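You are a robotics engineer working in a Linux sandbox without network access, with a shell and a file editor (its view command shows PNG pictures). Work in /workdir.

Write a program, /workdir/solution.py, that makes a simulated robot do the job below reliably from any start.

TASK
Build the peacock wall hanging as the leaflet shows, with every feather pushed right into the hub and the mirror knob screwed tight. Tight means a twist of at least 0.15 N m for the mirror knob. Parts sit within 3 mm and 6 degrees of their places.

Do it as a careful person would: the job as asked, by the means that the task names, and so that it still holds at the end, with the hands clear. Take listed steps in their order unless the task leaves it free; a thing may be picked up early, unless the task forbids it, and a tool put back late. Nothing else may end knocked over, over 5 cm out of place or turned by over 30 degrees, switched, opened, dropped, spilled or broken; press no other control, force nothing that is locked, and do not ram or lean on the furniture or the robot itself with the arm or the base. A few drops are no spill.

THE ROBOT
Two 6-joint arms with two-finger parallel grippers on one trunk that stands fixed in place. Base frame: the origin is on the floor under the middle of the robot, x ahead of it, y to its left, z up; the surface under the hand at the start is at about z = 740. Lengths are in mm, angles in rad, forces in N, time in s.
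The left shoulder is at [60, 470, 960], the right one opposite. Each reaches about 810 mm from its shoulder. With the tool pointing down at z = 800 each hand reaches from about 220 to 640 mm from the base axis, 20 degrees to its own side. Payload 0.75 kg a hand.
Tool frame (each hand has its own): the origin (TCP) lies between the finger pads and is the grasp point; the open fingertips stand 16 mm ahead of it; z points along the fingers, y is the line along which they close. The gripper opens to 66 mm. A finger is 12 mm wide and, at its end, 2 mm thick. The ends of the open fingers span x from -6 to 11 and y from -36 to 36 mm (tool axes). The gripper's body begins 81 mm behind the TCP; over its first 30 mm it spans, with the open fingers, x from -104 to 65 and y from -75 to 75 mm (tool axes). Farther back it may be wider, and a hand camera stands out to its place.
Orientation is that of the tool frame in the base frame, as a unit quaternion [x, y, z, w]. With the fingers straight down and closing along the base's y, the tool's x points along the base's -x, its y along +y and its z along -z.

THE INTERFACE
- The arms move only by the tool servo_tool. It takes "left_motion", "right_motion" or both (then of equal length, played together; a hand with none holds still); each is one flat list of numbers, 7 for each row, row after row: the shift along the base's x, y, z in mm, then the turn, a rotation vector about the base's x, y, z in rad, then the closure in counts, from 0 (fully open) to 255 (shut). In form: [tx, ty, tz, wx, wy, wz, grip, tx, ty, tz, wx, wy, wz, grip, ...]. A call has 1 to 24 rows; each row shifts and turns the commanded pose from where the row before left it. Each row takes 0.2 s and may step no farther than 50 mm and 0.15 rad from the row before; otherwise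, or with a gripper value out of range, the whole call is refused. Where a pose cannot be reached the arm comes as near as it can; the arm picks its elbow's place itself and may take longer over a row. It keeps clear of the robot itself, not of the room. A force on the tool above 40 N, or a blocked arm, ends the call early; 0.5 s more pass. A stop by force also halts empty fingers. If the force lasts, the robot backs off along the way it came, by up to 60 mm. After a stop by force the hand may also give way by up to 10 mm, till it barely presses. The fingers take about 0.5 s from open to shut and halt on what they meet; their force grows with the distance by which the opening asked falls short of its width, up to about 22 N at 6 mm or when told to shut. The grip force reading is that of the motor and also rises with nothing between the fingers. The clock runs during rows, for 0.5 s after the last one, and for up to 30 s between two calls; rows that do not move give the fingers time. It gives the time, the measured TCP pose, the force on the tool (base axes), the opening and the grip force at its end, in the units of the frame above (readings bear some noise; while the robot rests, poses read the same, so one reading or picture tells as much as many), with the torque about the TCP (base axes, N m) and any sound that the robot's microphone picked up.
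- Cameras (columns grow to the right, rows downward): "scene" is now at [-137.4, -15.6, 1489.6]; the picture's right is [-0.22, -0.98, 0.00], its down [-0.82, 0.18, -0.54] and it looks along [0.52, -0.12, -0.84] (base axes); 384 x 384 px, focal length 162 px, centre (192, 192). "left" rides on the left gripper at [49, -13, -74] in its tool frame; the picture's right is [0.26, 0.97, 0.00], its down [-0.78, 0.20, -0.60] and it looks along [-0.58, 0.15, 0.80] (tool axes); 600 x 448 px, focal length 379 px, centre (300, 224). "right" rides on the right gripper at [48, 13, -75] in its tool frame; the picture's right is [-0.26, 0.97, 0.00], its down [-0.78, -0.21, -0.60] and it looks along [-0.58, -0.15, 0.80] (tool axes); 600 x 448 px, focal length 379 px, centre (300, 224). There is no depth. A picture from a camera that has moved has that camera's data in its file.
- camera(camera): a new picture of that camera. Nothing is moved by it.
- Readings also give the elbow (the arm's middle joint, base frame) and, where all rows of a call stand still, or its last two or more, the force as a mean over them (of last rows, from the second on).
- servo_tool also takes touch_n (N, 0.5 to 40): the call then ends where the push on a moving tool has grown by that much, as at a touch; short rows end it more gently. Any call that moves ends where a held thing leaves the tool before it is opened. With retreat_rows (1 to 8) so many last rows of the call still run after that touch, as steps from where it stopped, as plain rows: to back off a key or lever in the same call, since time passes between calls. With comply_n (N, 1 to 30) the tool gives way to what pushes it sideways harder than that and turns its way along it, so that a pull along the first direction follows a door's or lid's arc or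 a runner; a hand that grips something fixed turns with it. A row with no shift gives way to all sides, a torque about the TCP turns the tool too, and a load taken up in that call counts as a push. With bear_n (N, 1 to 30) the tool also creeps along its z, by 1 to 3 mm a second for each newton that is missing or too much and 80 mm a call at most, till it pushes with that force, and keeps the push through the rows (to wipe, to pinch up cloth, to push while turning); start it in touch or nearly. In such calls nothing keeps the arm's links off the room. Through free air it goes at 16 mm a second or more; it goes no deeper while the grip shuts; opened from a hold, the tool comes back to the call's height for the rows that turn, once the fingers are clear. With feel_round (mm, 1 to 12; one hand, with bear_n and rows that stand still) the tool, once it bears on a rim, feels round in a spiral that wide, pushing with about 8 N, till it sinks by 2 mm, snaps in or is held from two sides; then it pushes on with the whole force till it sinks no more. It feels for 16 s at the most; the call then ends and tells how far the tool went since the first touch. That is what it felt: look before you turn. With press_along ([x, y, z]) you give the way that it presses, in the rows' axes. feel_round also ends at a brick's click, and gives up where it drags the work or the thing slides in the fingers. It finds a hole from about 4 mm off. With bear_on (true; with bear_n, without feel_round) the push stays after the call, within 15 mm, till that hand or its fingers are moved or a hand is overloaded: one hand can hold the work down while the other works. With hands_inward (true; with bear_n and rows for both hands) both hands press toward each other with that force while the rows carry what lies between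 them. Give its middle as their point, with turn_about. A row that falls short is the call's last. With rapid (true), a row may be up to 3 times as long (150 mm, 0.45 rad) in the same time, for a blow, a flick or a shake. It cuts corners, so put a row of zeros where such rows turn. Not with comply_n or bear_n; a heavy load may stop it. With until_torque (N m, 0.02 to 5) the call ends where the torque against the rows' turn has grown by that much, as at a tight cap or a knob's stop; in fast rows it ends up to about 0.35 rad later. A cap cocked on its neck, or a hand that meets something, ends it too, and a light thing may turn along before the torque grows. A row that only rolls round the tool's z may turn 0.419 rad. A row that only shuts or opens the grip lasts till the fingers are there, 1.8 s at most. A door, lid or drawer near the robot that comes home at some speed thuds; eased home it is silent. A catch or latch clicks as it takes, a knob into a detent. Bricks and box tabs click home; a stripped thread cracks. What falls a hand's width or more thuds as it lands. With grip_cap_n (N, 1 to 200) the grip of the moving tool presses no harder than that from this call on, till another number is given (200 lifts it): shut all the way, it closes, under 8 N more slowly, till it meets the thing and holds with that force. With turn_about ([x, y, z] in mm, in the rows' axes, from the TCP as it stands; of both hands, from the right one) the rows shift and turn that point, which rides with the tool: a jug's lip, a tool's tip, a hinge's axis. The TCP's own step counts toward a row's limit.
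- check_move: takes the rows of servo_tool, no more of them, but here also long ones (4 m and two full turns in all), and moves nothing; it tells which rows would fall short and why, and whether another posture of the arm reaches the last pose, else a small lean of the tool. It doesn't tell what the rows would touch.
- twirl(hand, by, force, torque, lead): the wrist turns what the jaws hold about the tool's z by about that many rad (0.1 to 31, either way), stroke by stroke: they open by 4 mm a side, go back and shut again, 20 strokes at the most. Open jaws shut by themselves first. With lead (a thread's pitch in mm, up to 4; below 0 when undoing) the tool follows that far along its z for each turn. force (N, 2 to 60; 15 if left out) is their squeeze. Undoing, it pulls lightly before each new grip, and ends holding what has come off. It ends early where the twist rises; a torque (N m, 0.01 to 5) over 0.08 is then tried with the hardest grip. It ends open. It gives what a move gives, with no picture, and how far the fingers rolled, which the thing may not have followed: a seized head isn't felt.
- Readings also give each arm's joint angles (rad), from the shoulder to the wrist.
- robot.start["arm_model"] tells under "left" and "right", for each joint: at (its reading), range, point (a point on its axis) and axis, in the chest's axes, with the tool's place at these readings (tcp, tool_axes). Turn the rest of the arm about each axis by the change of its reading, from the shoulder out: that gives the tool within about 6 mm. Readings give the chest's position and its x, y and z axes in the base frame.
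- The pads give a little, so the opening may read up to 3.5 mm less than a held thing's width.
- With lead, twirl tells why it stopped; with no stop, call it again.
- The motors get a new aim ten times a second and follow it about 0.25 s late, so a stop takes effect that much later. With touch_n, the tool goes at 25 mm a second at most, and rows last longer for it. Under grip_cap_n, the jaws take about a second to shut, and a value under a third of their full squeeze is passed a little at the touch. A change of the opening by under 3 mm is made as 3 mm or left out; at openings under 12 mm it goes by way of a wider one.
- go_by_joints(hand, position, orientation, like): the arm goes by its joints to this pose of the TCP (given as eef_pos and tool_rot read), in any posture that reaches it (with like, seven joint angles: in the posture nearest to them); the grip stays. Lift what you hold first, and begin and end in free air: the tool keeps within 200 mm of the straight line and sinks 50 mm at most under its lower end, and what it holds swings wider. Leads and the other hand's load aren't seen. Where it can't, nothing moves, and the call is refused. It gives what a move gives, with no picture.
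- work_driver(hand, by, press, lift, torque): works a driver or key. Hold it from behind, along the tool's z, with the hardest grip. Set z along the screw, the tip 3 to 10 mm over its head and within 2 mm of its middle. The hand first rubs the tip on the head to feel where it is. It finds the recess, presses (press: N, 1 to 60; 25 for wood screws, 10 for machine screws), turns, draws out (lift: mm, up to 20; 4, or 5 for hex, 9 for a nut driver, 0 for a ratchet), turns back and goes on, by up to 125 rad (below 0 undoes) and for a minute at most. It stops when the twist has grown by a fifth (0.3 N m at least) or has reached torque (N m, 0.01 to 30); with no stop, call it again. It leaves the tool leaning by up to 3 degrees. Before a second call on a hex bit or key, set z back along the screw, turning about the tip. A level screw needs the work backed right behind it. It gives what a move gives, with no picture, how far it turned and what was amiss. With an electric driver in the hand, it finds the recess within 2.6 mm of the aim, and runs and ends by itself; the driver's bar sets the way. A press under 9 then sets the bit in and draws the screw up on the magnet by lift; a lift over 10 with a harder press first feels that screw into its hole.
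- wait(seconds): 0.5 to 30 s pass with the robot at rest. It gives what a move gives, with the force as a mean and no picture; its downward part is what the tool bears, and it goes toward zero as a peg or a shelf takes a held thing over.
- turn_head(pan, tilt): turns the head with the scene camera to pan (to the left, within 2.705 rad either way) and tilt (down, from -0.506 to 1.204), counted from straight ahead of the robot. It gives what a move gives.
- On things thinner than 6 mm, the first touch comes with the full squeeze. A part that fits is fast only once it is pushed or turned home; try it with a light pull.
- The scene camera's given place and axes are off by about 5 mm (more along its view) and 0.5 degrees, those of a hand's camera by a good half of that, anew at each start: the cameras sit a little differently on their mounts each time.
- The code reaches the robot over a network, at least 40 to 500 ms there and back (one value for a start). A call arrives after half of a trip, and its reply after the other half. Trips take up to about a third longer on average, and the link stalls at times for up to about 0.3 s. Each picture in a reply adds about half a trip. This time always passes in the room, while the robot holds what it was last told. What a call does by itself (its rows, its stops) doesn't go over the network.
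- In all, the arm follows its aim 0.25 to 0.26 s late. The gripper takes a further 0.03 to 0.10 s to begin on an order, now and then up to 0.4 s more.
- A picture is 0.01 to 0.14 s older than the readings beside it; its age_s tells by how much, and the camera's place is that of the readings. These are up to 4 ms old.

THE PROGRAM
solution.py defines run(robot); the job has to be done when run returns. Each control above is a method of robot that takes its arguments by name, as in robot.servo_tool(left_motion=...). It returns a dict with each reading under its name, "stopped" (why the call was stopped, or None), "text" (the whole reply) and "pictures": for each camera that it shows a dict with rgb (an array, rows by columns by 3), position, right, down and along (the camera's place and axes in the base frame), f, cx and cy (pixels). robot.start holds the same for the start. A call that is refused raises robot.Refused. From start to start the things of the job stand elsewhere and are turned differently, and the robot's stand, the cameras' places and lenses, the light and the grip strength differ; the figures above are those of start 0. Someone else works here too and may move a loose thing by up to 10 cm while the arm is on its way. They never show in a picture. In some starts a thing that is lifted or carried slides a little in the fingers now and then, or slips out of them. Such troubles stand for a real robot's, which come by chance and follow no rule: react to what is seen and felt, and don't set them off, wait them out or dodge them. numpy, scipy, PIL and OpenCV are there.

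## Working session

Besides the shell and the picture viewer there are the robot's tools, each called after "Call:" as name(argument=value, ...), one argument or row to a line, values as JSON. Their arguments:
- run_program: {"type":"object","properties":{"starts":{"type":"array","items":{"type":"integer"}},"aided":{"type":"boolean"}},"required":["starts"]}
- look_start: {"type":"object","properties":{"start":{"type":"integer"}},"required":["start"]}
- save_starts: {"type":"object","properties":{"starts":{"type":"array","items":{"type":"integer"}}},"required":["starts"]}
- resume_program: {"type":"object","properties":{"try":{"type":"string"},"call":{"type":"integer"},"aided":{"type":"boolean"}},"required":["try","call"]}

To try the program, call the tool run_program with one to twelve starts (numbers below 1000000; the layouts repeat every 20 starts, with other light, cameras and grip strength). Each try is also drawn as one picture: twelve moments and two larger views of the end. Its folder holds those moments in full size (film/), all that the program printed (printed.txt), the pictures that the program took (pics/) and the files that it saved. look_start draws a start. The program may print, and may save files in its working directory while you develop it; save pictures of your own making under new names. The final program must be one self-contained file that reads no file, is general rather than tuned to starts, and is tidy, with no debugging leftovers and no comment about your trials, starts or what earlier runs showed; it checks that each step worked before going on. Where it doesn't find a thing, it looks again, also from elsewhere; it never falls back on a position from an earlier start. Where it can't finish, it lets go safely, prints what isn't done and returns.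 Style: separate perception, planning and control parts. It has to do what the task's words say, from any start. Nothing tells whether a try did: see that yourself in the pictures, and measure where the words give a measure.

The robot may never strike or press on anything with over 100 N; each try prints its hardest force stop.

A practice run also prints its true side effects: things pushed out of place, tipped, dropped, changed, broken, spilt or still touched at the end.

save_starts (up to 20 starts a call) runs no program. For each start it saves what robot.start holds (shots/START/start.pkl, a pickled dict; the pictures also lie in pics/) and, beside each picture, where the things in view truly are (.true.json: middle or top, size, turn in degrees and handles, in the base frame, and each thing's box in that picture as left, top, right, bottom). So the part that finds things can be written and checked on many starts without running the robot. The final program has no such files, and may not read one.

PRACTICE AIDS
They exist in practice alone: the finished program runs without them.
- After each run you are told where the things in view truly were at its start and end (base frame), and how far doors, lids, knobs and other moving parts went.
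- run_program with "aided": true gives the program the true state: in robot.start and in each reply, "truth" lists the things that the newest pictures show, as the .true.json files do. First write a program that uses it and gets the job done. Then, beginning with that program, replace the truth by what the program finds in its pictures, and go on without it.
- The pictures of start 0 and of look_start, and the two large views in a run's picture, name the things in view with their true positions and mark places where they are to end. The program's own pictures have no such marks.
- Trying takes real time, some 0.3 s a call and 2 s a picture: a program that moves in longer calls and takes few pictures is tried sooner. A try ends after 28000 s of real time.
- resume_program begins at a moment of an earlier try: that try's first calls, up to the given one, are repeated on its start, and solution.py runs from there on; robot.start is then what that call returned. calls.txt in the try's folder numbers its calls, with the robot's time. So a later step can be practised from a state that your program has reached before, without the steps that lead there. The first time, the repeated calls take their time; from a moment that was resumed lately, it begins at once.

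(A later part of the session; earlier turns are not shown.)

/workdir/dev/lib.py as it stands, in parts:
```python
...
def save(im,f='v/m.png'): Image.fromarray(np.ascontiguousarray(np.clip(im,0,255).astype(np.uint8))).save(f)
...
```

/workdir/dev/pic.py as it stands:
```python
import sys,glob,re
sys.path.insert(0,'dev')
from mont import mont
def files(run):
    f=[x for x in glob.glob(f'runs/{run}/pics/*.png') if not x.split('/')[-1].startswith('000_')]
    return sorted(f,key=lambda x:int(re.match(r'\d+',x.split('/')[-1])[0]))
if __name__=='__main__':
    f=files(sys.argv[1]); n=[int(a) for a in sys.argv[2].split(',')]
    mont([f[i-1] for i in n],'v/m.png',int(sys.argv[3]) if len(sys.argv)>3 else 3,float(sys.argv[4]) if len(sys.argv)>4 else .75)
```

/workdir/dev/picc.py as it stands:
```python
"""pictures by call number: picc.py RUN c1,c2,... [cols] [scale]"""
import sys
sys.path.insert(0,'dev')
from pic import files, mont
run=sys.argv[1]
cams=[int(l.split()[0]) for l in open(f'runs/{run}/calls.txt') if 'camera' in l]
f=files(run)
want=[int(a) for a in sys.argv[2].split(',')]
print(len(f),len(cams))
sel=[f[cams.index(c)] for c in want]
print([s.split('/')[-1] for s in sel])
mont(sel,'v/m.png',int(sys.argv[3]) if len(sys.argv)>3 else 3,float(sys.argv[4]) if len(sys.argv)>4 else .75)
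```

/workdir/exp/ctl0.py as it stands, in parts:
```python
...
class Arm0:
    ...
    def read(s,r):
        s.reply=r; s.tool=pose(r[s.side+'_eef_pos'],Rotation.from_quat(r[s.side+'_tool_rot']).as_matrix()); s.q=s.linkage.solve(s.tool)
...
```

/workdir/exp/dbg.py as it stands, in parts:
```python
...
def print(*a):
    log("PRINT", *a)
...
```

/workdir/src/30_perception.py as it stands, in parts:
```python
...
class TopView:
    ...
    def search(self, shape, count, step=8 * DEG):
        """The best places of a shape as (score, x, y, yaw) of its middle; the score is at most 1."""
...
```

```bash
cd /workdir && python3 - <<'E'
import glob,re,numpy as np
for f in sorted(glob.glob('runs/04[0-3]*/log.txt')):
    L=open(f).read().split('\n'); strokes=[]
    for l in L:
        if re.search(r'\d   knob (\[|False)',l): strokes.append([])
        m=re.search(r'roll (\S+) twist (\S+) \[(.*?)\] (\S+) \[(.*?)\|',l)
        if m and strokes: strokes[-1].append([float(m[1]),float(m[2]),*map(float,m[3].split(',')),float(m[4]),*map(float,m[5].split())])
    s=[np.array(x) for x in strokes if x]
    if s: print(f[5:16],' '.join('%+.1f/%.0f'%(x[np.abs(x[:,8]).argmax(),8],np.hypot(x[:,6],x[:,7]).max()) for x in s))
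E
grep -n "roll\|knob\|STOP" runs/040_start50/log.txt | tail -95 | cut -c1-150 | grep -v "follow\|check\|in hand" | head -70
```

```text
040_start41 -0.8/2 -1.3/0 -0.9/1 -0.5/0 -0.9/1 -0.6/3 -0.7/1
040_start42 +2.2/1 -0.5/2 +0.4/0 -1.0/1 +0.6/2 -0.7/2 -0.7/2 -0.4/2 +0.2/2
040_start44 -0.2/1 -0.5/1 -0.7/1 -1.1/2 +0.7/1 -0.6/3 +0.8/3
040_start46 -0.7/4 -0.5/1 -0.7/3 -0.6/2 +0.8/3 -0.7/2 -0.7/2 -0.1/1
040_start47 +5.5/2 +4.0/2 +0.8/1 -0.5/4 -0.8/2 -1.0/1 +0.7/1 -1.1/1 +0.9/1
040_start48 -0.8/2 -0.7/2 -0.7/0 -1.0/1 -1.0/1 +1.0/6 -0.9/3 -0.0/1
040_start49 -0.8/2 +0.4/1 -0.6/1 -0.8/1 -0.5/1 -0.7/1 -0.9/1
040_start50 -0.7/3 -0.5/3 -0.4/3 -0.8/3 -0.4/3 -0.8/3 -0.8/7 +0.9/9 +1.0/6 +0.2/2 +0.7/4
040_start53 +0.4/2 -0.6/3 -0.5/3 -1.2/3 +0.6/2 -0.6/3 -0.8/2 +0.3/3
040_start56 +0.6/4 -0.3/6 -0.7/3 +0.7/3 -0.9/1 +1.0/4 -1.1/1 -0.2/0 +0.1/1
040_start59 -0.8/2 +0.5/4 -0.7/0 -0.8/3 +0.7/1 +0.5/5 -0.9/1
041_start50 -1.4/5 -0.7/3 -0.7/3 -0.4/3 -1.7/4 -1.3/4 -1.0/2 +0.6/4 +0.5/6 +1.1/4 +0.7/2
041_start52 -1.1/3 -0.7/2 -0.9/1 -0.5/1 +0.5/3 +0.4/1 -0.8/3 +0.4/4
041_start60 -0.6/1 +0.4/2 -0.9/2 +0.6/2 -0.3/2 -0.6/2 -1.0/1 +0.5/5 +0.4/10 +0.3/1
041_start63 -0.7/1 -0.7/2 -0.7/1 -0.9/0 -0.7/1 -0.7/1 -0.5/1 +0.4/1 +0.1/3
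041_start66 +0.2/4 -0.6/2 -0.6/2 +0.7/2 -0.6/1 -0.9/2 +0.6/2 -0.6/5 +0.1/1 +0.3/1 -0.1/1
041_start67 -0.9/2 -1.4/4 -1.0/2 -0.8/3 +0.8/5 -1.1/3 -0.5/3 -0.2/1 -0.2/1
041_start71 -0.5/2 -0.7/1 +0.5/2 -0.5/1 -0.5/1 +0.5/2 -0.5/1
041_start75 -0.9/2 +0.3/3 -0.3/1 -0.6/2 -0.6/3 +0.4/3 -0.6/4 +0.1/2 +0.1/2
041_start76 -0.7/1 -0.4/3 -0.4/2 +0.4/4 +0.6/2 +0.5/3 -0.7/3 +0.1/1
041_start78 -0.5/4 -0.6/3 -0.7/1 +0.3/3 -0.6/4 +0.6/4 +0.9/5 +0.6/3 +0.2/9
041_start79 -0.5/2 -0.7/1 -0.7/1 +0.7/1 +0.5/1 +0.8/3 -0.9/3 +0.3/1 -0.1/1
042_start65 +0.3/2 -0.4/3 -0.5/4 -0.5/1 -0.4/2 -0.9/2 +0.7/3 +0.3/1
043_start55 -0.3/2 -0.6/2 -0.4/2 -0.5/2 +0.4/2 +0.5/2 -0.5/2
043_start58 -0.6/2 +0.4/1 -0.8/1 +0.3/1 -1.1/1 -0.8/1 -0.6/1
043_start80 -0.3/1 -0.6/0 -0.5/1 -0.8/1 -0.5/2 -0.6/3 -0.9/1 +0.3/4
043_start81 -0.6/1 -0.5/2 -1.2/3 -1.2/3 +0.6/1 -0.7/2 -0.6/3
043_start82 -2.0/4 -0.7/3 -0.8/2 -0.7/1 -1.1/1 -0.7/2 -1.1/2
043_start83 -0.7/2 +0.8/1 -0.6/0 -0.9/1 +0.9/1 -0.7/1 +0.7/2 +0.2/3 +0.1/2 +0.2/2
043_start84 -0.9/1 +0.3/1 +0.3/1 +0.3/0 -0.4/2 -0.6/2 -0.8/2 +0.2/3 +0.4/3
043_start91 +1.3/3 -0.2/1 -0.5/1 -0.7/3 -0.8/3 +0.5/1 +0.4/3 +0.1/1
043_start94 -0.4/3 -0.7/2 -0.7/1 +0.6/2 +0.4/4 +0.4/1 +0.5/6 +0.6/4
043_start95 +0.2/2 -0.6/1 -0.8/3 -1.1/2 -0.9/2 -1.0/2 -0.4/2 +0.1/1 +0.7/3 +0.1/2 +0.2/1 +0.5/4
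043_start97 -0.9/1 -0.6/1 -0.7/2 -0.5/0 +0.5/2 -0.7/2 +0.3/2 +0.9/7 +0.5/9
043_start98 -0.6/2 -0.9/5 -0.9/1 -1.4/1 -0.5/2 -0.8/2 -1.0/2 +0.3/1
1323: 806/207     roll 4.65 twist 0.08 [0.0, 2.2, -4.2] 25.1 [1.9 1.5 -0.6 | -0.0 0.1 94.1]
1324: 807/207     roll 4.80 twist 0.12 [1.7, -1.9, -1.5] 25.1 [1.8 1.3 -0.7 | 0.0 -0.0 85.7]
1325: 808/207     roll 4.95 twist 0.02 [-1.1, 1.1, -3.8] 25.1 [2.0 0.8 -0.4 | -0.1 0.0 76.7]
1326: 809/207     roll 5.10 twist 0.07 [-0.9, 0.6, -2.6] 25.1 [1.8 0.6 -0.3 | -0.0 0.0 68.2]
1327: 810/207     roll 5.25 twist 0.09 [0.1, 0.5, -4.5] 25.1 [1.5 0.5 -0.8 | 0.0 0.1 59.6]
1328: 811/207     roll 5.40 twist 0.07 [0.2, -1.1, -5.1] 25.1 [1.3 0.3 -0.8 | 0.0 0.2 51.1]
1331: 816/208   knob [-0.1 -0.4 0.2 | -0.3 -0.3 0.0] board moved [0.3 -0.0 -0.0 | 0.0 0.0 -0.0]
1332: 817/208   knob at [-0.6  0.5 18. ]
1333: 818/208   knob at [-1.4  0.9 17.9]
1334: 820/208     roll 0.15 twist 0.07 [-4.1, 3.2, -4.7] 25.4 [-0.5 -0.1 -0.2 | 0.0 0.2 -8.3]
1335: 821/208     roll 0.30 twist 0.14 [-0.6, 0.7, -1.9] 25.4 [-0.6 -0.1 -0.2 | 0.1 0.2 -16.4]
1336: 822/208     roll 0.45 twist 0.16 [-4.0, 3.0, -2.0] 25.4 [-1.1 -0.2 -0.3 | 0.1 0.3 -25.4]
1337: 823/208     roll 0.60 twist 0.10 [-3.5, 1.7, -2.1] 25.4 [-1.0 -0.4 -0.0 | 0.2 0.2 -33.9]
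1338: 824/208     roll 0.75 twist 0.12 [-3.2, 3.0, -1.1] 25.1 [-1.2 -0.2 -0.1 | 0.2 0.3 -42.6]
1339: 825/208     roll 0.90 twist 0.11 [-2.9, 3.0, -3.2] 25.1 [-1.4 -0.1 -0.1 | 0.2 0.3 -51.3]
1340: 826/208     roll 1.05 twist 0.13 [-5.6, 6.0, -1.7] 25.1 [-1.3 0.1 -0.0 | 0.3 0.3 -59.7]
1341: 827/208     roll 1.20 twist 0.13 [-3.8, 2.7, -0.7] 25.1 [-1.5 0.3 -0.0 | 0.4 0.4 -68.4]
1342: 828/208     roll 1.35 twist 0.10 [-2.8, 3.7, -1.6] 25.1 [-2.0 0.2 -0.1 | 0.4 0.5 -76.7]
1343: 829/208     roll 1.50 twist 0.08 [-1.2, 0.3, 1.9] 25.1 [-1.7 0.7 -0.6 | 0.4 0.5 -85.8]
1344: 830/208     roll 1.65 twist 0.08 [-0.6, 1.0, 0.7] 25.1 [-1.7 0.8 -0.6 | 0.4 0.7 -94.4]
1345: 831/208     roll 1.80 twist 0.07 [-3.3, 3.5, -0.2] 25.1 [-1.8 1.1 -0.6 | 0.4 0.7 -103.1]
1346: 832/208     roll 1.95 twist 0.07 [-3.5, 3.4, -1.3] 25.1 [-1.8 1.2 -0.6 | 0.3 0.8 -111.7]
1347: 833/208     roll 2.10 twist 0.11 [-2.1, 1.1, 1.3] 25.1 [-1.4 1.7 -0.6 | 0.3 0.8 -120.3]
1348: 834/208     roll 2.25 twist 0.10 [-0.3, 1.4, 0.0] 25.1 [-1.3 1.8 -0.6 | 0.2 0.9 -128.8]
1349: 835/208     roll 2.40 twist 0.08 [-0.8, 1.3, 0.3] 25.1 [-1.3 1.9 -0.6 | 0.2 0.8 -137.5]
1350: 836/208     roll 2.55 twist 0.07 [-3.3, 4.0, 0.7] 25.1 [-1.2 2.0 -0.6 | 0.1 0.8 -145.8]
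1351: 837/208     roll 2.70 twist 0.11 [-3.1, 4.7, -0.6] 25.1 [-0.8 2.4 -0.6 | 0.1 0.8 -154.2]
1352: 838/208     roll 2.85 twist 0.11 [-1.1, 1.9, -1.9] 25.1 [-0.6 2.3 -0.7 | -0.0 0.9 -162.8]
1353: 839/208     roll 3.00 twist 0.12 [0.3, 0.4, 0.0] 25.1 [-0.3 2.4 -0.7 | 0.0 0.9 -171.7]
1354: 840/208     roll 3.15 twist 0.10 [-0.2, 1.7, -1.2] 25.1 [-0.2 2.5 -0.7 | 0.0 -0.8 179.9]
1355: 841/208     roll 3.30 twist 0.07 [0.4, 0.9, -0.8] 25.1 [0.1 2.8 -0.6 | 0.1 -0.7 171.2]
1356: 842/208     roll 3.45 twist 0.10 [-2.7, 5.8, -2.8] 25.1 [0.3 2.6 -0.7 | -0.0 -0.6 162.8]
1357: 843/208     roll 3.60 twist 0.13 [1.9, -1.0, 0.0] 25.1 [0.5 2.7 -0.7 | 0.0 -0.6 154.0]
1358: 844/208     roll 3.75 twist 0.11 [0.7, -0.9, -0.1] 25.1 [0.8 2.5 -0.7 | -0.1 -0.4 145.6]
1359: 845/208     roll 3.90 twist 0.08 [-1.0, 2.1, -1.2] 25.1 [1.0 2.3 -0.7 | -0.1 -0.3 137.1]
1360: 846/208     roll 4.05 twist 0.11 [-1.7, 2.6, -1.4] 25.1 [1.2 2.2 -0.8 | -0.1 -0.2 128.4]
1361: 847/208     roll 4.20 twist 0.08 [-1.6, 3.5, 0.3] 25.1 [1.4 2.1 -0.8 | -0.2 -0.3 120.0]
1362: 848/208     roll 4.35 twist 0.08 [0.7, -1.1, -2.6] 25.4 [2.1 2.1 -0.7 | -0.2 -0.3 111.4]
1363: 849/208     roll 4.50 twist 0.19 [0.7, 0.1, -2.4] 25.4 [2.1 1.7 -0.7 | -0.2 -0.2 102.7]
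1364: 850/208     roll 4.65 twist 0.19 [-1.3, 3.0, -4.6] 25.4 [2.0 1.7 -0.7 | -0.2 -0.2 94.3]
1365: 851/208     roll 4.80 twist 0.13 [1.2, 0.6, -3.0] 24.6 [4.2 2.0 -0.0 | -0.3 -0.2 85.3]
1366: 852/208     roll 4.95 twist 0.08 [3.9, -1.3, -2.7] 22.7 [6.8 1.0 0.3 | -0.9 -0.3 77.1]
1367: 853/208 STOP stopped in row 3 (left hand): the held thing left the tool; the commanded pose is now the measured one
1390: 859/209   review 12 knob [-0.3 0.0 0.1 | -0.1 -0.0 0.0] error 0.3
1404: 869/212   knob [-0.0 -0.1 0.0 | -0.3 -0.4 -0.0] board moved [-0.2 0.0 -0.0 | 0.0 0.0 0.1]
1405: 870/212   knob at [-1.9 -1.7 17.3]
1406: 871/212   knob at [-1.7 -1.4 16.8]
1407: 873/212     roll 0.15 twist 0.13 [-1.2, 2.7, -1.5] 25.9 [-0.2 0.6 0.4 | 0.1 0.1 -8.0]
1408: 874/212     roll 0.30 twist 0.08 [-5.5, 5.0, -4.1] 25.1 [-1.0 0.3 0.4 | 0.2 0.1 -17.1]
1409: 875/212     roll 0.45 twist 0.17 [-3.5, 3.9, -3.4] 24.8 [-0.5 0.5 0.7 | 0.2 0.2 -25.3]
1410: 876/212     roll 0.60 twist 0.26 [0.7, -2.0, -1.0] 24.8 [-0.9 -0.2 0.7 | 0.1 0.1 -33.5]
1411: 877/212     roll 0.75 twist 0.27 [-0.9, -1.0, -0.4] 25.1 [-1.5 -1.3 0.9 | -0.1 0.1 -42.1]
1412: 878/212     roll 0.90 twist 0.11 [-3.2, 0.9, -2.4] 23.8 [-4.0 -3.3 0.9 | -0.2 0.1 -51.3]
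1413: 879/212     roll 1.05 twist 0.19 [-2.3, 0.4, -0.1] 21.3 [-7.2 -5.6 0.8 | -0.5 0.3 -60.2]
1414: 880/212 STOP stopped in row 3 (left hand): the held thing left the tool; the commanded pose is now the measured one
1436: 886/213   review 12 knob [-0.3 0.1 0.1 | 0.0 0.1 0.0] error 0.3
1455: 898/217   knob [0.0 -0.2 -0.2 | -0.2 -0.2 0.0] board moved [-0.5 -0.0 -0.0 | 0.0 0.0 0.1]
1456: 899/217   knob at [-0.8  0.3 16.7]
1457: 900/217   knob at [-1.   0.2 16.3]
1458: 902/217     roll 0.15 twist 0.22 [-2.2, 2.7, -1.3] 26.2 [0.2 0.7 -0.2 | 0.2 0.0 -7.9]
1459: 903/217     roll 0.30 twist 0.21 [-3.7, 4.2, -1.3] 25.9 [0.2 0.9 0.1 | 0.3 0.1 -16.4]
1460: 904/217     roll 0.45 twist 0.10 [-2.1, 3.8, -3.0] 25.1 [-0.0 0.2 0.2 | 0.2 0.0 -25.2]
1461: 905/217     roll 0.60 twist 0.05 [-1.5, 3.1, -2.2] 24.8 [0.8 0.3 0.6 | 0.2 0.0 -33.7]
1462: 906/217     roll 0.75 twist 0.29 [-4.4, 5.1, -2.0] 25.1 [1.2 0.3 1.0 | 0.1 0.1 -42.3]
1463: 907/217     roll 0.90 twist 0.30 [1.2, -3.2, 1.2] 25.4 [0.5 -0.8 0.9 | -0.1 -0.1 -50.5]
1464: 908/217     roll 1.05 twist 0.14 [-1.6, -0.1, -2.2] 23.8 [-2.4 -3.2 1.0 | -0.1 -0.1 -59.7]
1465: 909/217     roll 1.20 twist 0.14 [-3.0, 0.9, 0.1] 14.9 [-4.0 -4.1 0.9 | -0.3 0.0 -68.6]
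1466: 910/217 STOP stopped in row 3 (left hand): the held thing left the tool; the commanded pose is now the measured one
1488: 916/218   review 12 knob [-0.3 0.1 0.2 | 0.0 0.3 0.0] error 0.3
1507: 928/222   knob [0.1 -0.3 -0.3 | -0.5 -0.3 0.0] board moved [-0.6 0.2 -0.0 | 0.0 0.0 0.0]
```

```bash
cd /workdir && cat > solution.py <<'E'
import numpy as np
from scipy.spatial.transform import Rotation
def show(tag, r):
    print(tag, r["left_eef_pos"], r["left_ft_force"], r["left_wrist_torque"][2], "| R", r["right_eef_pos"], r["right_ft_force"], (r["stopped"] or "")[:40])
def run(robot):
    r = robot.start; show("start", r)
    z = Rotation.from_quat(r["left_tool_rot"]).as_matrix()[:, 2]
    g = round(255 * (1 - 14 / 66))
    for i in range(3):
        r = robot.servo_tool(left_motion=[0, 0, 0, 0, 0, 0, g] * 3); show("still", r)
    for i in range(10):
        r = robot.servo_tool(left_motion=[0, 0, 0, *(z * 0.12).tolist(), g]); show("roll", r)
        if r["stopped"]: return
    for i in range(14):
        r = robot.servo_tool(right_motion=[0, 0, 2, 0, 0, 0, 255, 0, 0, 0, 0, 0, 0, 255]); show("up2", r)
E
```

```text
(no output)
```

Call:
resume_program(
  try="045_start3332",
  call=607,
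  aided=true,
)

```text
start 3332: the program ran to its end; ended at 1176 s after 27 calls; force stops 0; side effects: pc knob is still touched; picture: runs/049_start3332/film.png
truly, at the start (base frame, mm): peacock board middle [510.0, -46.0, 766.0], turned -169.0 degrees; long feather middle [364.0, 259.0, 750.0], turned -86.0 degrees; short feather middle [410.0, -251.0, 750.0], turned 164.0 degrees; long feather middle [422.0, 263.0, 750.0], turned -86.0 degrees; short feather middle [395.0, -316.0, 750.0], turned 158.0 degrees; long feather middle [480.0, 267.0, 750.0], turned -86.0 degrees; short feather middle [405.0, -385.0, 750.0], turned -5.0 degrees; long feather middle [537.0, 271.0, 750.0], turned -86.0 degrees; short feather middle [401.0, -440.0, 750.0], turned -5.0 degrees; long feather middle [736.0, 340.0, 745.0], turned -136.0 degrees; peacock wing middle [477.0, -317.0, 750.0], turned -4.0 degrees; peacock wing middle [602.0, -361.0, 750.0], turned -171.0 degrees; peacock body middle [578.0, -439.0, 750.0], turned -95.0 degrees; long feather tray middle [480.0, 267.0, 746.0], turned -86.0 degrees; peacock piece tray middle [508.0, -366.0, 746.0], turned -95.0 degrees
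truly, at the end (base frame, mm): peacock board middle [393.0, -82.0, 766.0], turned -164.0 degrees; long feather middle [304.0, -76.0, 755.0], turned -153.0 degrees; short feather middle [376.0, -103.0, 755.0], turned -93.0 degrees; long feather middle [465.0, -31.0, 755.0], turned 5.0 degrees; short feather middle [442.0, -55.0, 755.0], turned -15.0 degrees; long feather middle [450.0, -87.0, 755.0], turned -35.0 degrees; short feather middle [337.0, -85.0, 755.0], turned -132.0 degrees; long feather middle [345.0, -117.0, 755.0], turned -114.0 degrees; long feather middle [404.0, -120.0, 755.0], turned -73.0 degrees; peacock wing middle [406.0, -14.0, 770.0], turned -164.0 degrees; peacock wing middle [346.0, -31.0, 770.0], turned -165.0 degrees; peacock body middle [383.0, -53.0, 780.0], turned -164.0 degrees; mirror knob middle [377.0, -29.0, 803.0], turned 105.0 degrees; peacock piece tray middle [508.0, -365.0, 746.0], turned -95.0 degrees; long feather tray middle [480.0, 267.0, 746.0], turned -86.0 degrees; peacock leaflet middle [810.0, -56.0, 873.0], turned -89.0 degrees
178.5, 760.8] [-6.6, -4.6, 24.6] 
still [381.3, -24.4, 819.3] [3.5, -4.3, 1.4] 0.09 | R [364.9, -178.4, 760.8] [-6.1, -5.2, 24.6] 
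still [381.2, -24.3, 819.1] [3.1, -4.0, 1.2] 0.06 | R [365.0, -178.4, 760.8] [-6.5, -5.3, 24.2] 
roll [379.8, -22.3, 814.8] [-4.3, 3.4, -1.6] 0.07 | R [365.1, -178.3, 760.8] [-6.0, -5.2, 23.4] 
roll [379.4, -22.8, 814.9] [1.3, -4.0, -0.6] 0.08 | R [365.1, -178.3, 760.8] [-5.1, -4.6, 24.4] 
roll [378.9, -23.0, 813.9] [-0.2, -0.9, 0.0] 0.12 | R [365.2, -178.2, 760.8] [-6.4, -4.3, 24.1] 
roll [379.1, -24.2, 816.7] [4.5, -6.0, 0.2] 0.06 | R [365.2, -178.2, 760.8] [-5.9, -5.0, 23.4] 
roll [378.3, -23.6, 814.1] [7.2, -11.8, 1.7] 0.05 | R [365.3, -178.2, 760.8] [-5.1, -5.2, 22.7] 
roll [377.8, -24.1, 817.6] [-3.1, 3.8, 0.8] 0.08 | R [365.3, -178.1, 760.8] [-5.4, -5.0, 23.5] 
roll [378.1, -25.0, 819.4] [-3.7, 4.3, 0.9] 0.06 | R [365.4, -178.2, 760.9] [-6.4, -2.8, 23.1] 
roll [378.4, -24.5, 816.3] [4.3, -6.0, 1.0] 0.04 | R [365.4, -178.2, 760.9] [-4.5, -4.4, 23.6] 
roll [377.6, -23.3, 816.1] [-1.5, 1.7, -0.5] 0.06 | R [365.5, -178.1, 760.9] [-5.4, -3.6, 23.3] 
roll [378.0, -23.9, 817.5] [-1.7, 0.1, 0.2] 0.05 | R [365.5, -178.1, 760.9] [-5.1, -4.3, 23.6] 
up2 [378.1, -23.8, 817.4] [-1.1, 0.2, 1.2] 0.07 | R [365.6, -178.1, 760.9] [-3.7, -3.2, 19.6] 
up2 [378.2, -23.7, 817.4] [-0.8, -0.4, 0.3] 0.09 | R [365.5, -178.1, 760.9] [-1.5, 0.3, 16.0] 
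up2 [378.3, -23.7, 817.3] [-1.0, 0.2, 0.3] 0.09 | R [365.6, -178.1, 761.0] [-0.9, -0.5, 13.8] 
up2 [378.4, -23.6, 817.3] [-0.9, 0.6, 0.3] 0.1 | R [365.5, -178.2, 761.1] [0.3, 3.2, 9.2] 
up2 [378.4, -23.6, 817.3] [-0.9, 0.2, 0.4] 0.05 | R [365.3, -178.8, 761.0] [1.2, 3.1, 6.1] 
up2 [378.5, -23.5, 817.2] [-0.2, 0.0, 0.0] 0.05 | R [365.1, -179.4, 761.2] [4.2, 3.9, 3.7] 
up2 [378.8, -23.4, 817.1] [-1.0, 0.2, -0.3] 0.05 | R [364.5, -180.1, 761.4] [4.1, 3.9, 2.9] 
up2 [378.9, -23.3, 817.0] [-0.4, -0.1, 0.9] 0.05 | R [363.3, -181.4, 761.2] [3.9, 3.8, 0.9] 
up2 [378.9, -23.3, 817.0] [0.3, -0.2, 0.2] 0.07 | R [361.9, -182.8, 761.3] [4.7, 2.1, 0.1] 
up2 [379.0, -23.2, 816.9] [-0.1, -0.3, -0.4] 0.06 | R [360.9, -183.4, 761.4] [4.7, 2.9, -1.6] 
up2 [379.1, -23.2, 816.9] [-0.9, -0.1, 0.0] 0.05 | R [359.6, -184.5, 761.4] [4.3, 2.1, -3.6] 
up2 [379.1, -23.1, 816.8] [0.0, 0.4, 0.2] 0.05 | R [358.3, -185.7, 762.3] [4.6, 1.5, -4.5] 
up2 [379.2, -23.1, 816.8] [-0.2, -1.1, 0.6] 0.09 | R [358.2, -186.0, 763.0] [3.5, 1.3, -4.5] 
up2 [379.2, -23.1, 816.8] [-0.8, -0.3, 1.3] 0.03 | R [358.2, -185.8, 766.1] [3.5, 2.6, -6.2]
```

```bash
cd /workdir && cp /tmp/final_045.py solution.py && python3 dev/picc.py 045_start3332 624,634,643,658,675,695,720,729,733,743,753,1551 4 0.56
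```

```text
567 567
['683_right.png', '694_left.png', '703_right.png', '719_right.png', '736_right.png', '757_left.png', '782_right.png', '792_right.png', '796_right.png', '806_left.png', '816_right.png', '1628_left.png']
```

View /workdir/v/m.png

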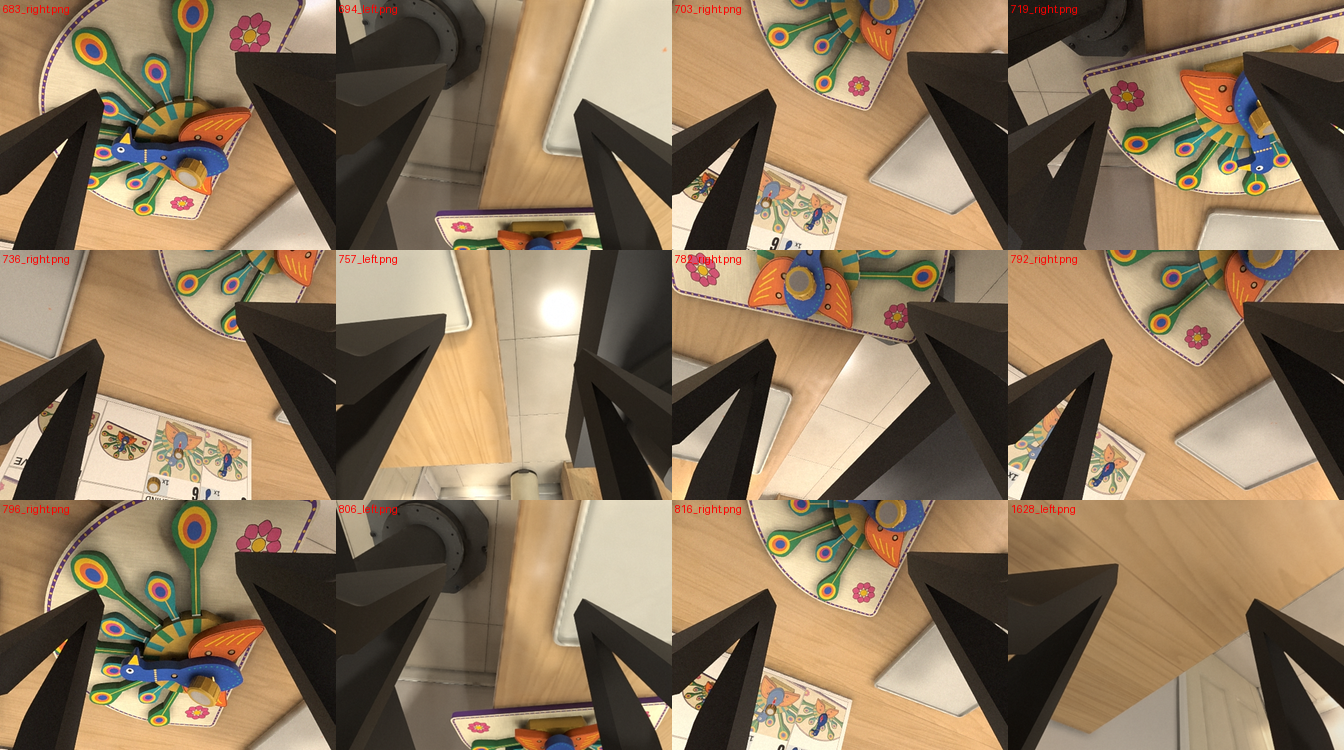

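```bash
cd /workdir && grep -n "^class \|    def " src/30_perception.py | tr -s ' ' | tr '\n' ';' | cut -c1-4000; echo; sed -n '/^class Bench/,$p' src/30_perception.py
```

```text
8:class Picture:;11: def __init__(self, data):;19: def project(self, points):;22: def block(self, corners):;28: def shows(self, points, solids=()):;43: def seek_edges(self, pixels, normals, contrast, width, reach):;92:class Fit:;99: def __init__(self, picture, shape, guess, doubt, reaches=(12, 8, 5, 3, 2.5)):;108: def convinces(self, share=0.5):;111: def twisted(self, twist):;114: def twist_to(self, frame):;118: def refine(self, picture, reach):;134: def misses(twist):;169:class TopView:;172: def __init__(self, picture, camera, centre, half_size, cell):;184: def search(self, shape, count, step=8 * DEG):;212:class Clues:;219: def __init__(self, picture, camera, shape, grounds, known):;247: def region(self, outline, reshape, by):;256: def gain(self, points, colours):;261: def trace(self, points):;266: def support(self, places):;284: def poses(turns, centres):;291: def jiggled(places, size):;296: def support(places):;315:class TableMap:;318: def __init__(self, view, tint_of_wood):;325: def overview(picture):;329: def tint_round(view, board_middle):;334: def find_box(self, back, half, allowed, turn=40):;349: def front(self, limit):;356:class Belief:;359: def __init__(self):;362: def __getitem__(self, key):;365: def reset(self, key, mean, doubt):;373: def loosen(self, key, doubt):;376: def update(self, keys, predict, fit, gate=np.inf):;382: def miss(by):;397:class Thing:;401: def __init__(self, belief, shape):;404: def put(self, place, doubt):;408: def turn_to(self, yaw):;411: def stirred(self, shift=3.0, turn=0.04):;415: def place(self):;419: def middle(self):;422: def solids(self, place):;425: def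 covers(self, point):;429:class Tumbled:;433: def __init__(self, shape, place):;438: def stirred(self):;441: def solids(self, _place):;445:class Vision:;450: def __init__(self, robot, arms):;456: def shoot(self, arm):;470: def measure_mount(picture):;477: def camera(self, picture, errors=None):;482: def fit_lying(self, picture, shape, place, spread):;490: def find(self, picture, shapes, centre, half_size):;503: def learn(self, picture, thing, fit, calibrate=True):;505: def predict(values):;516: def follow(self, picture, thing, roam=0):;518: def merit(fit):;537: def in_hand(self, picture, shape, held):;547:class Bench:;550: def __init__(self, vision):;555: def thing(self, name, place, doubt=(30, 30, 2, 0.3)):;558: def survey(self, picture):;576: def realign(self, error):;583: def resurvey(self, picture):;594: def solids(self, without=()):;599: def ground(self, point):;605: def mark(self, seat, filled):;609: def seat_of(self, part):;614: def parts(self, shape):;617: def board_and_riders(self):;621: def in_view(self, picture, thing):;625: def observe(self, picture, centre, half_size):;650: def forget(self, part):;654: def record(self, picture, fit, place):;665: def clues(self, picture, shape):;673: def traces(self, views, centre, half_size, heights):;684: def make_out(self, views, shape, centre):;694: def settled(self, part):;701: def refine_tray(self, picture, tray):;713: def hide_behind_board(self, picture, without=None):;719: def check(self, picture, seat):;

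class Bench:
    """What is known of the things on the table."""

    def __init__(self, vision):
        self.vision, self.loose, self.filled, self.last_seen = vision, [], (), {}
        self.board = self.leaflet = self.front = self.tint_of_wood = None
        self.trays, self.fixtures, self.scene_error = [], [], np.zeros(3)

    def thing(self, name, place, doubt=(30, 30, 2, 0.3)):
        return Thing(self.vision.belief, SHAPES[name]).put(place, doubt)

    def survey(self, picture):
        """Finds the board, the trays, the leaflet and the table's edge in a picture of the scene camera."""
        view = TableMap.overview(picture)
        score, x, y, yaw = view.search(SHAPES["board"], 1, 5 * DEG)[0]
        self.tint_of_wood = TableMap.tint_round(view, (x, y))
        table = TableMap(view, self.tint_of_wood)
        trays = [table.find_box(*TRAY_HALF, (side * (table.y - y) > 150) & (table.x < 650)) for side in (1, -1)]
        leaflet = table.find_box(0, LEAFLET_HALF_WIDTH, (table.x > x + 60) & (table.x < 850) & (np.abs(table.y) < 300))
        log("survey", score, x, y, yaw / DEG, [(s, desc(t)) for s, t in trays + [leaflet]])  # DBG
        if min(score, leaflet[0], *(tray[0] for tray in trays)) < 0.5:
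            return False
        self.board = self.thing("board", flat(x, y, TABLE_Z + BOARD_THICKNESS, yaw) @ pose(-SHAPES["board"].middle))
        self.trays = [self.thing("tray", place) for _, place in trays]
        self.leaflet = self.thing("leaflet", leaflet[1])
        self.fixtures = [self.leaflet, self.thing("stand", np.eye(4))]
        self.front = table.front(min(apply(tray.place, tray.shape.rim)[:, 0].min() for tray in self.trays))
        return True

    def realign(self, error):
        """Takes out the scene camera's error, as it shows in the board's place unless that has been moved."""
        if norm(error[:2] / (55, 25)) < 1:
            self.scene_error, self.front = error, self.front - error[0]
            for thing in (*self.trays, self.leaflet):
                thing.put(shifted(thing.place, -error), (30, 30, 2, 0.3))

    def resurvey(self, picture):
        """Notes where a tray is now, if a picture of the scene camera shows that it has been moved."""
        table = TableMap(TableMap.overview(picture), self.tint_of_wood)
        for tray in self.trays:
            x, y, _ = tray.middle
            score, place = table.find_box(*TRAY_HALF, np.hypot(table.x - x, table.y - y) < 150, 90)
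            place = shifted(place, -self.scene_error)
            log("resurvey", round(score, 2), desc(place), desc(tray.place))  # DBG
            if score > 0.5 and norm(step_between(tray.place, place) * (1, 1, 0, 0, 0, 200)) > 30:
                tray.put(place, (30, 30, 2, 0.3))

    def solids(self, without=()):
        """Every known solid with its pose."""
        things = [self.board, *self.trays, *self.fixtures, *self.loose]
        return [solid for thing in things if thing and thing not in without for solid in thing.solids(thing.place)]

    def ground(self, point):
        """The height of the surface that a part lies on at a point."""
        if self.board.covers(point):
            return TABLE_Z + BOARD_THICKNESS
        return TABLE_Z + TRAY_FLOOR * any(tray.covers(point) for tray in self.trays)

    def mark(self, seat, filled):
        self.filled = tuple(other for other in SEATS if (filled if other is seat else other in self.filled))
        self.board.shape = board_with(self.filled)

    def seat_of(self, part):
        """The seat in which a loose part sticks, or None."""
        place = inverse(self.board.place) @ part.place
        return next((seat for seat in SEATS if seat.shape is part.shape and seat.has_taken(place)), None)

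    def parts(self, shape):
        return [part for part in self.loose if part.shape is shape]

    def board_and_riders(self):
        """The board and the loose parts that lie flat on it."""
        return [self.board, *(part for part in self.loose if not part.tumbled and self.board.covers(part.middle))]

    def in_view(self, picture, thing):
        """How many of a thing's edge samples a picture should show."""
        return len(visible_edges(picture, thing.shape, inverse(self.vision.camera(picture)) @ thing.place))

    def observe(self, picture, centre, half_size):
        """Brings the loose parts in a square round a point up to date, and the trays."""
        vision = self.vision
        for tray in self.trays:
            self.refine_tray(picture, tray)
        wanted = list({seat.shape: None for seat in SEATS if seat not in self.filled})
        fits = vision.find(picture, wanted, (*centre[:2], TABLE_Z + TRAY_FLOOR + PART_THICKNESS), half_size)
        camera, seen = vision.camera(picture), []
        taken = [(seat.shape, inverse(camera) @ self.board.place @ seat.place) for seat in self.filled]
        taken += [(part.shape, inverse(camera) @ part.place) for part in self.loose if part.tumbled]
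        for fit in sorted(fits, key=lambda fit: -fit.score - fit.share):
            place = camera @ fit.frame
            log("      fit", fit.shape.name, round(fit.score, 2), fit.matched, fit.expected, desc(place))  # DBG
            if (fit.score + fit.share > 1.1 and fit.convinces()
                    and not any(fixture.covers(apply(place, fit.shape.middle)) for fixture in self.fixtures)
                    and not any(same_spot(picture, fit.shape, fit.frame, *other) for other in taken)):
                taken.append((fit.shape, fit.frame))
                seen.append(self.record(picture, fit, place))
        for part in self.loose:
            if (part not in seen and not part.tumbled and np.abs(part.middle - centre)[:2].max() < half_size
                    and self.in_view(picture, part) > 0.5 * len(part.shape.edges) and not vision.follow(picture, part)
                    and vision.fit_lying(picture, part.shape, part.place, 4).share < 0.35):
                self.forget(part)
        log("    observe", [(p.shape.name, p.middle.round().tolist(), round(yaw_of(p.place) / DEG)) for p in seen])  # DBG

    def forget(self, part):
        self.loose = [other for other in self.loose if other is not part]
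        self.last_seen[part.shape] = part.middle

    def record(self, picture, fit, place):
        middle = apply(place, fit.shape.middle)
        there = [part for part in self.loose if not part.tumbled and norm((part.middle - middle)[:2]) < 18]
        part = next((part for part in there if part.shape is fit.shape), None) or self.thing(fit.shape.name, place)
        part.put(flat(*place[:2, 3], self.ground(middle), yaw_of(place)), (10, 10, 1.5, 0.2))
        self.vision.learn(picture, part, fit)
        if part.shape.round:
            part.turn_to(yaw_of(self.board.place))
        self.loose = [other for other in self.loose if other not in there] + [part]
        return part

    def clues(self, picture, shape):
        """What a picture shows beyond the things that are known; seated feathers have some play."""
        grounds = [(thing.shape, thing.place) for thing in (*self.trays, self.board)]
        known = [(thing.shape, thing.place) for thing in (self.board, *self.loose)]
        known += [(seat.shape, self.board.place @ seat.place @ flat(0, 0, 0, turn * DEG))
                  for seat, turn in product(self.filled, (-4, 4)) if seat.slides]
        return Clues(picture, self.vision.camera(picture), shape, grounds, known)

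    def traces(self, views, centre, half_size, heights):
        """The spots round a point where views show most of a part's colour, and the area of that in square mm."""
        ticks = np.arange(-half_size, half_size + 1, 3.0)
        grid = np.stack(np.meshgrid(ticks + centre[0], ticks + centre[1], np.add(heights, TABLE_Z)), -1).reshape(-1, 3)
        x, y, _ = apply(inverse(self.leaflet.place), grid).T
        on_table = (grid[:, 0] > max(STAND_FRONT, self.front - 40)) & (np.abs(grid[:, 1]) < STAND_HALF_WIDTH - 60)
        grid = grid[on_table & ((x < -5) | (np.abs(y) > LEAFLET_HALF_WIDTH + x))]
        amounts = np.mean([view.trace(grid) for view in views], 0)
        best = np.argsort(-amounts)[:40 * len(heights)]
        return grid[best], 9 * amounts[best].sum() / len(heights)

    def make_out(self, views, shape, centre):
        """A part that lies near a point in any way, or None."""
        spots, _ = self.traces(views, centre, 105, (5, 11, 17, 23, 30))
        if not len(spots):
            return None
        place, area = find_tumbled(views, shape, spots, TABLE_Z + (50 if any(map(self.board.covers, spots)) else 17))
        log("  EXAMINED", shape.name, "area %.0f" % area, "tilt %.0f" % (np.arccos(place[2, 2].clip(-1, 1)) / DEG), desc(place), np.ptp(apply(place, shape.rim)[:, 2]).round(), apply(place, shape.corners)[:, 2].min().round())  # DBG
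        _FOUND.append((_CALLS[1], len(views), shape.name, centre, place, area))  # DBG
        return Tumbled(shape, place) if area > 100 else None

    def settled(self, part):
        """A tumbled part as one that lies flat, if it does."""
        place, rim, level = part.place, apply(part.place, part.shape.rim), self.ground(part.middle)
        if place[2, 2] < 0.99 or np.abs(rim[:, 2] - level).max() > 4.5 or np.ptp(rim[:, 2]) > 5:
            return part
        return self.thing(part.shape.name, flat(*place[:2, 3], level, yaw_of(place)), (4, 4, 1.5, 0.1))

    def refine_tray(self, picture, tray):
        """A short piece of the rim may only confirm a tray's place, for other edges look like it."""
        count = self.in_view(picture, tray)
        if count > 25:
            guesses = [(0, 0, 5), (0, 0, 12), *product((0, -20, 20), (0, -20, 20), [20])][:11 if count > 110 else 1]
            fit = max((self.vision.fit_lying(picture, tray.shape, shifted(tray.place, (x, y, 0)), spread)
                       for x, y, spread in guesses), key=lambda fit: fit.matched)
            if fit.convinces(0.6):
                tray.stirred()
                self.vision.learn(picture, tray, fit, calibrate=False)
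            log("    tray", fit.matched, fit.expected, desc(tray.place))  # DBG

    def hide_behind_board(self, picture, without=None):
        frame = inverse(self.vision.camera(picture)) @ self.board.place
        shape = board_with(tuple(seat for seat in self.filled if seat is not without))
        picture.solids = [(prism, frame @ at) for prism, at in shape.solids]
        return frame

    def check(self, picture, seat):
        """The pose of the part at a seat in the board's frame, or None if it does not show well there."""
        board = self.hide_behind_board(picture, seat)
        doubt = (4, 4, 0.15, 0.002, 0.002, 0.1) if seat.slides else (0.6, 0.6, 4, 0.03, 0.03, 0.03)
        fits = [Fit(picture, seat.shape, board @ seat.before(back), doubt) for back in (0, 5, 10, 15)]
        if seat is KNOB_SEAT and not any(fit.convinces() for fit in fits):
            cocked = (seat.before(5) @ pose(rotation=rot(heading(yaw * DEG) / 4)) for yaw in range(0, 360, 60))
            fits = [Fit(picture, seat.shape, board @ place, (2, 2, 3, 0.12, 0.12, 0.03)) for place in cocked]
        fit, picture.solids = max(fits, key=lambda fit: fit.matched), []
        log("    check", seat.shape.name, fit.matched, fit.expected, len(seat.shape.edges))  # DBG
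        return inverse(board) @ fit.frame if fit.convinces() and fit.matched > 0.3 * len(seat.shape.edges) else None


def same_spot(picture, shape, frame, other_shape, other_frame):
    """Whether two fitted shapes explain the same spot of a picture."""
    a, b = apply(frame, shape.middle), apply(other_frame, other_shape.middle)
    return norm(picture.project(a) - picture.project(b)) * a[2] / picture.f < 22
```

```bash
cd /workdir && cat runs/045_start2219/printed.txt; python3 - <<'E'
from PIL import Image
import glob
f=sorted(glob.glob('/workdir/runs/045_start2219/film/*.png'))
print([x.split('/')[-1] for x in f]); im=Image.open(f[0]); print(im.size)
m=Image.new('RGB',(4*360,3*220))
for i,x in enumerate(f):
    im=Image.open(x); w=im.size[0]
    m.paste(im.crop((int(w*.25),int(w*.33),int(w*.85),int(w*.7))).resize((360,220),Image.LANCZOS),(i%4*360,i//4*220))
m.save('/workdir/v/m.png')
E
sed -n '/^def poses/,/^class TableMap/p' src/30_perception.py; sed -n '/^class Seat/,/^def /p' src/20_models.py
```

```text
Setback: the board is not where it was
Setback: the fingers missed the right wing
Setback: the fingers did not get round the right wing
Setback: the fingers missed the right wing
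Setback: the fingers did not get round the right wing
The peacock is built, and its knob is tight.
['00_0s.png', '01_49s.png', '02_112s.png', '03_166s.png', '04_267s.png', '05_422s.png', '06_653s.png', '07_816s.png', '08_1016s.png', '09_1108s.png', '10_1365s.png', '11_1645s.png']
(640, 400)
class Seat:
    """Where a part belongs, in the board's frame. A part without pins slides in along its -x.

    gates are the distances from home at which the part meets the slot's mouth or a pin's top.
    """

    def __init__(self, name, place, pins=(), pin_tops=()):
        self.shape, self.place, self.pins, self.slides = SHAPES[name], place, pins, not pins
        self.entry = np.array([1.0, 0, 0]) if self.slides else UP
        self.gates = [HUB_RADIUS - SLOT_END] if self.slides else [top - place[2, 3] for top in pin_tops]

    def before(self, distance, height=0.0, dip=0.0):
        """The place that lies this far back on the way in, lifted and with the tip dipped."""
        return self.place @ pose(self.entry * distance + UP * height, rot_y(-dip))

    def miss(self, place):
        """How far a part is from home: back along the way in, beside it, and turned."""
        change = inverse(self.place) @ place
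        point = np.zeros(3) if self.slides else self.shape.middle
        shift = apply(change, point) - point
        back = shift @ self.entry
        return back, norm(shift - back * self.entry), 0.0 if self.shape.round else norm(rotvec(change))

    def error(self, place):
        """How far a part is from its place in mm, a turn of 2 degrees counting as 1 mm."""
        back, _, turn = self.miss(place)
        middle = apply(place, self.shape.middle) - apply(self.place, self.shape.middle)
        way = self.place[:3, :3] @ self.entry
        return max(np.hypot(max(back + 0.5 * self.slides, 0), norm(middle - (middle @ way) * way)), turn / DEG / 2)

    def aside(self, place, gate):
        """The level miss, in the board's axes, of the stem's tip or of the holes."""
        point = np.r_[self.pins[gate], 0] if self.pins else np.zeros(3)
        shift = (apply(place, point) - apply(self.place, point)) * (1, 1, 0)
        way = self.place[:3, :3] @ self.entry
        return shift - (shift @ way) * way

    def has_taken(self, place, gate=0):
        """Whether a part is past a gate."""
        back, beside, turn = self.miss(place)
        return -4 < back < self.gates[gate] - (1 if self.shape.round else 2) and beside < 4 and turn < 0.25


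def feather_seats(name, slots):
```

View /workdir/v/m.png

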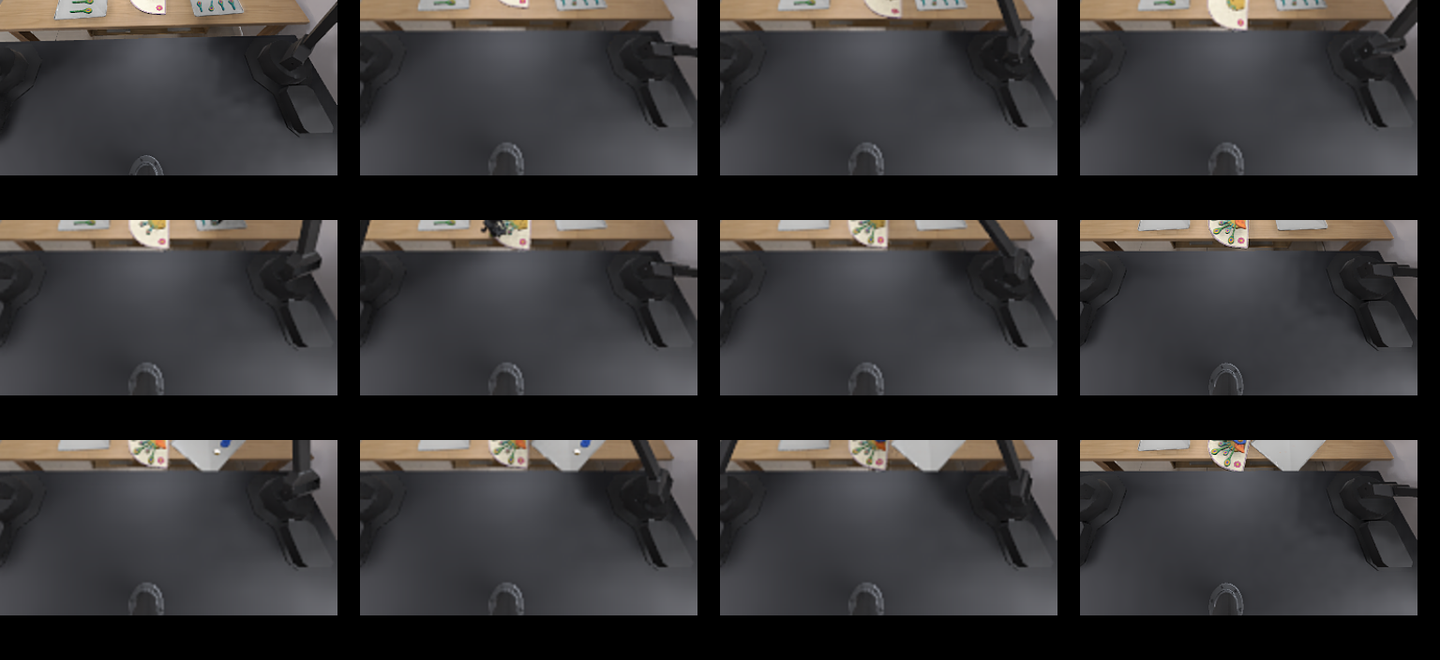

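```bash
cd /workdir && awk '$2>790 && $2<1030' runs/045_start2219/calls.txt | awk '{printf "%s:%s ", $1, substr($4,1,1); if ($4=="camera") printf "(%s) | ",$2}' 
```

```text
424:s 425:c (790.8) | 426:s 427:s 428:c (801.3) | 429:s 430:c (803.7) | 431:s 432:s 433:s 434:s 435:s 436:c (816.5) | 437:s 438:c (819.9) | 439:s 440:c (823.5) | 441:s 442:s 443:c (831.1) | 444:s 445:s 446:s 447:s 448:s 449:s 450:s 451:s 452:s 453:s 454:s 455:s 456:s 457:s 458:s 459:s 460:s 461:c (883.5) | 462:s 463:c (887.7) | 464:s 465:s 466:c (895.5) | 467:s 468:c (901.5) | 469:s 470:c (905.7) | 471:s 472:s 473:c (913.4) | 474:s 475:c (919.7) | 476:s 477:c (923.9) | 478:s 479:s 480:c (931.8) | 481:s 482:s 483:s 484:s 485:s 486:s 487:s 488:c (953.7) | 489:s 490:c (958.1) | 491:s 492:s 493:c (965.7) | 494:s 495:c (972.4) | 496:s 497:c (976.5) | 498:s 499:s 500:c (983.6) | 501:s 502:c (989.6) | 503:s 504:c (993.8) | 505:s 506:s 507:c (1001.5) | 508:s 509:s 510:c (1011.4) | 511:s 512:c (1013.9) | 513:s 514:s 515:s 516:s 517:c (1023.6) | 518:s 519:c (1026.8) | 
```

```bash
cd /workdir && python3 dev/picc.py 045_start2219 425,428,430,436,438,440,443,461,463,466,480,488 4 0.56
```

```text
221 221
['473_right.png', '476_right.png', '478_right.png', '485_scene.png', '487_right.png', '489_right.png', '492_right.png', '511_right.png', '513_right.png', '516_right.png', '531_right.png', '539_right.png']
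```

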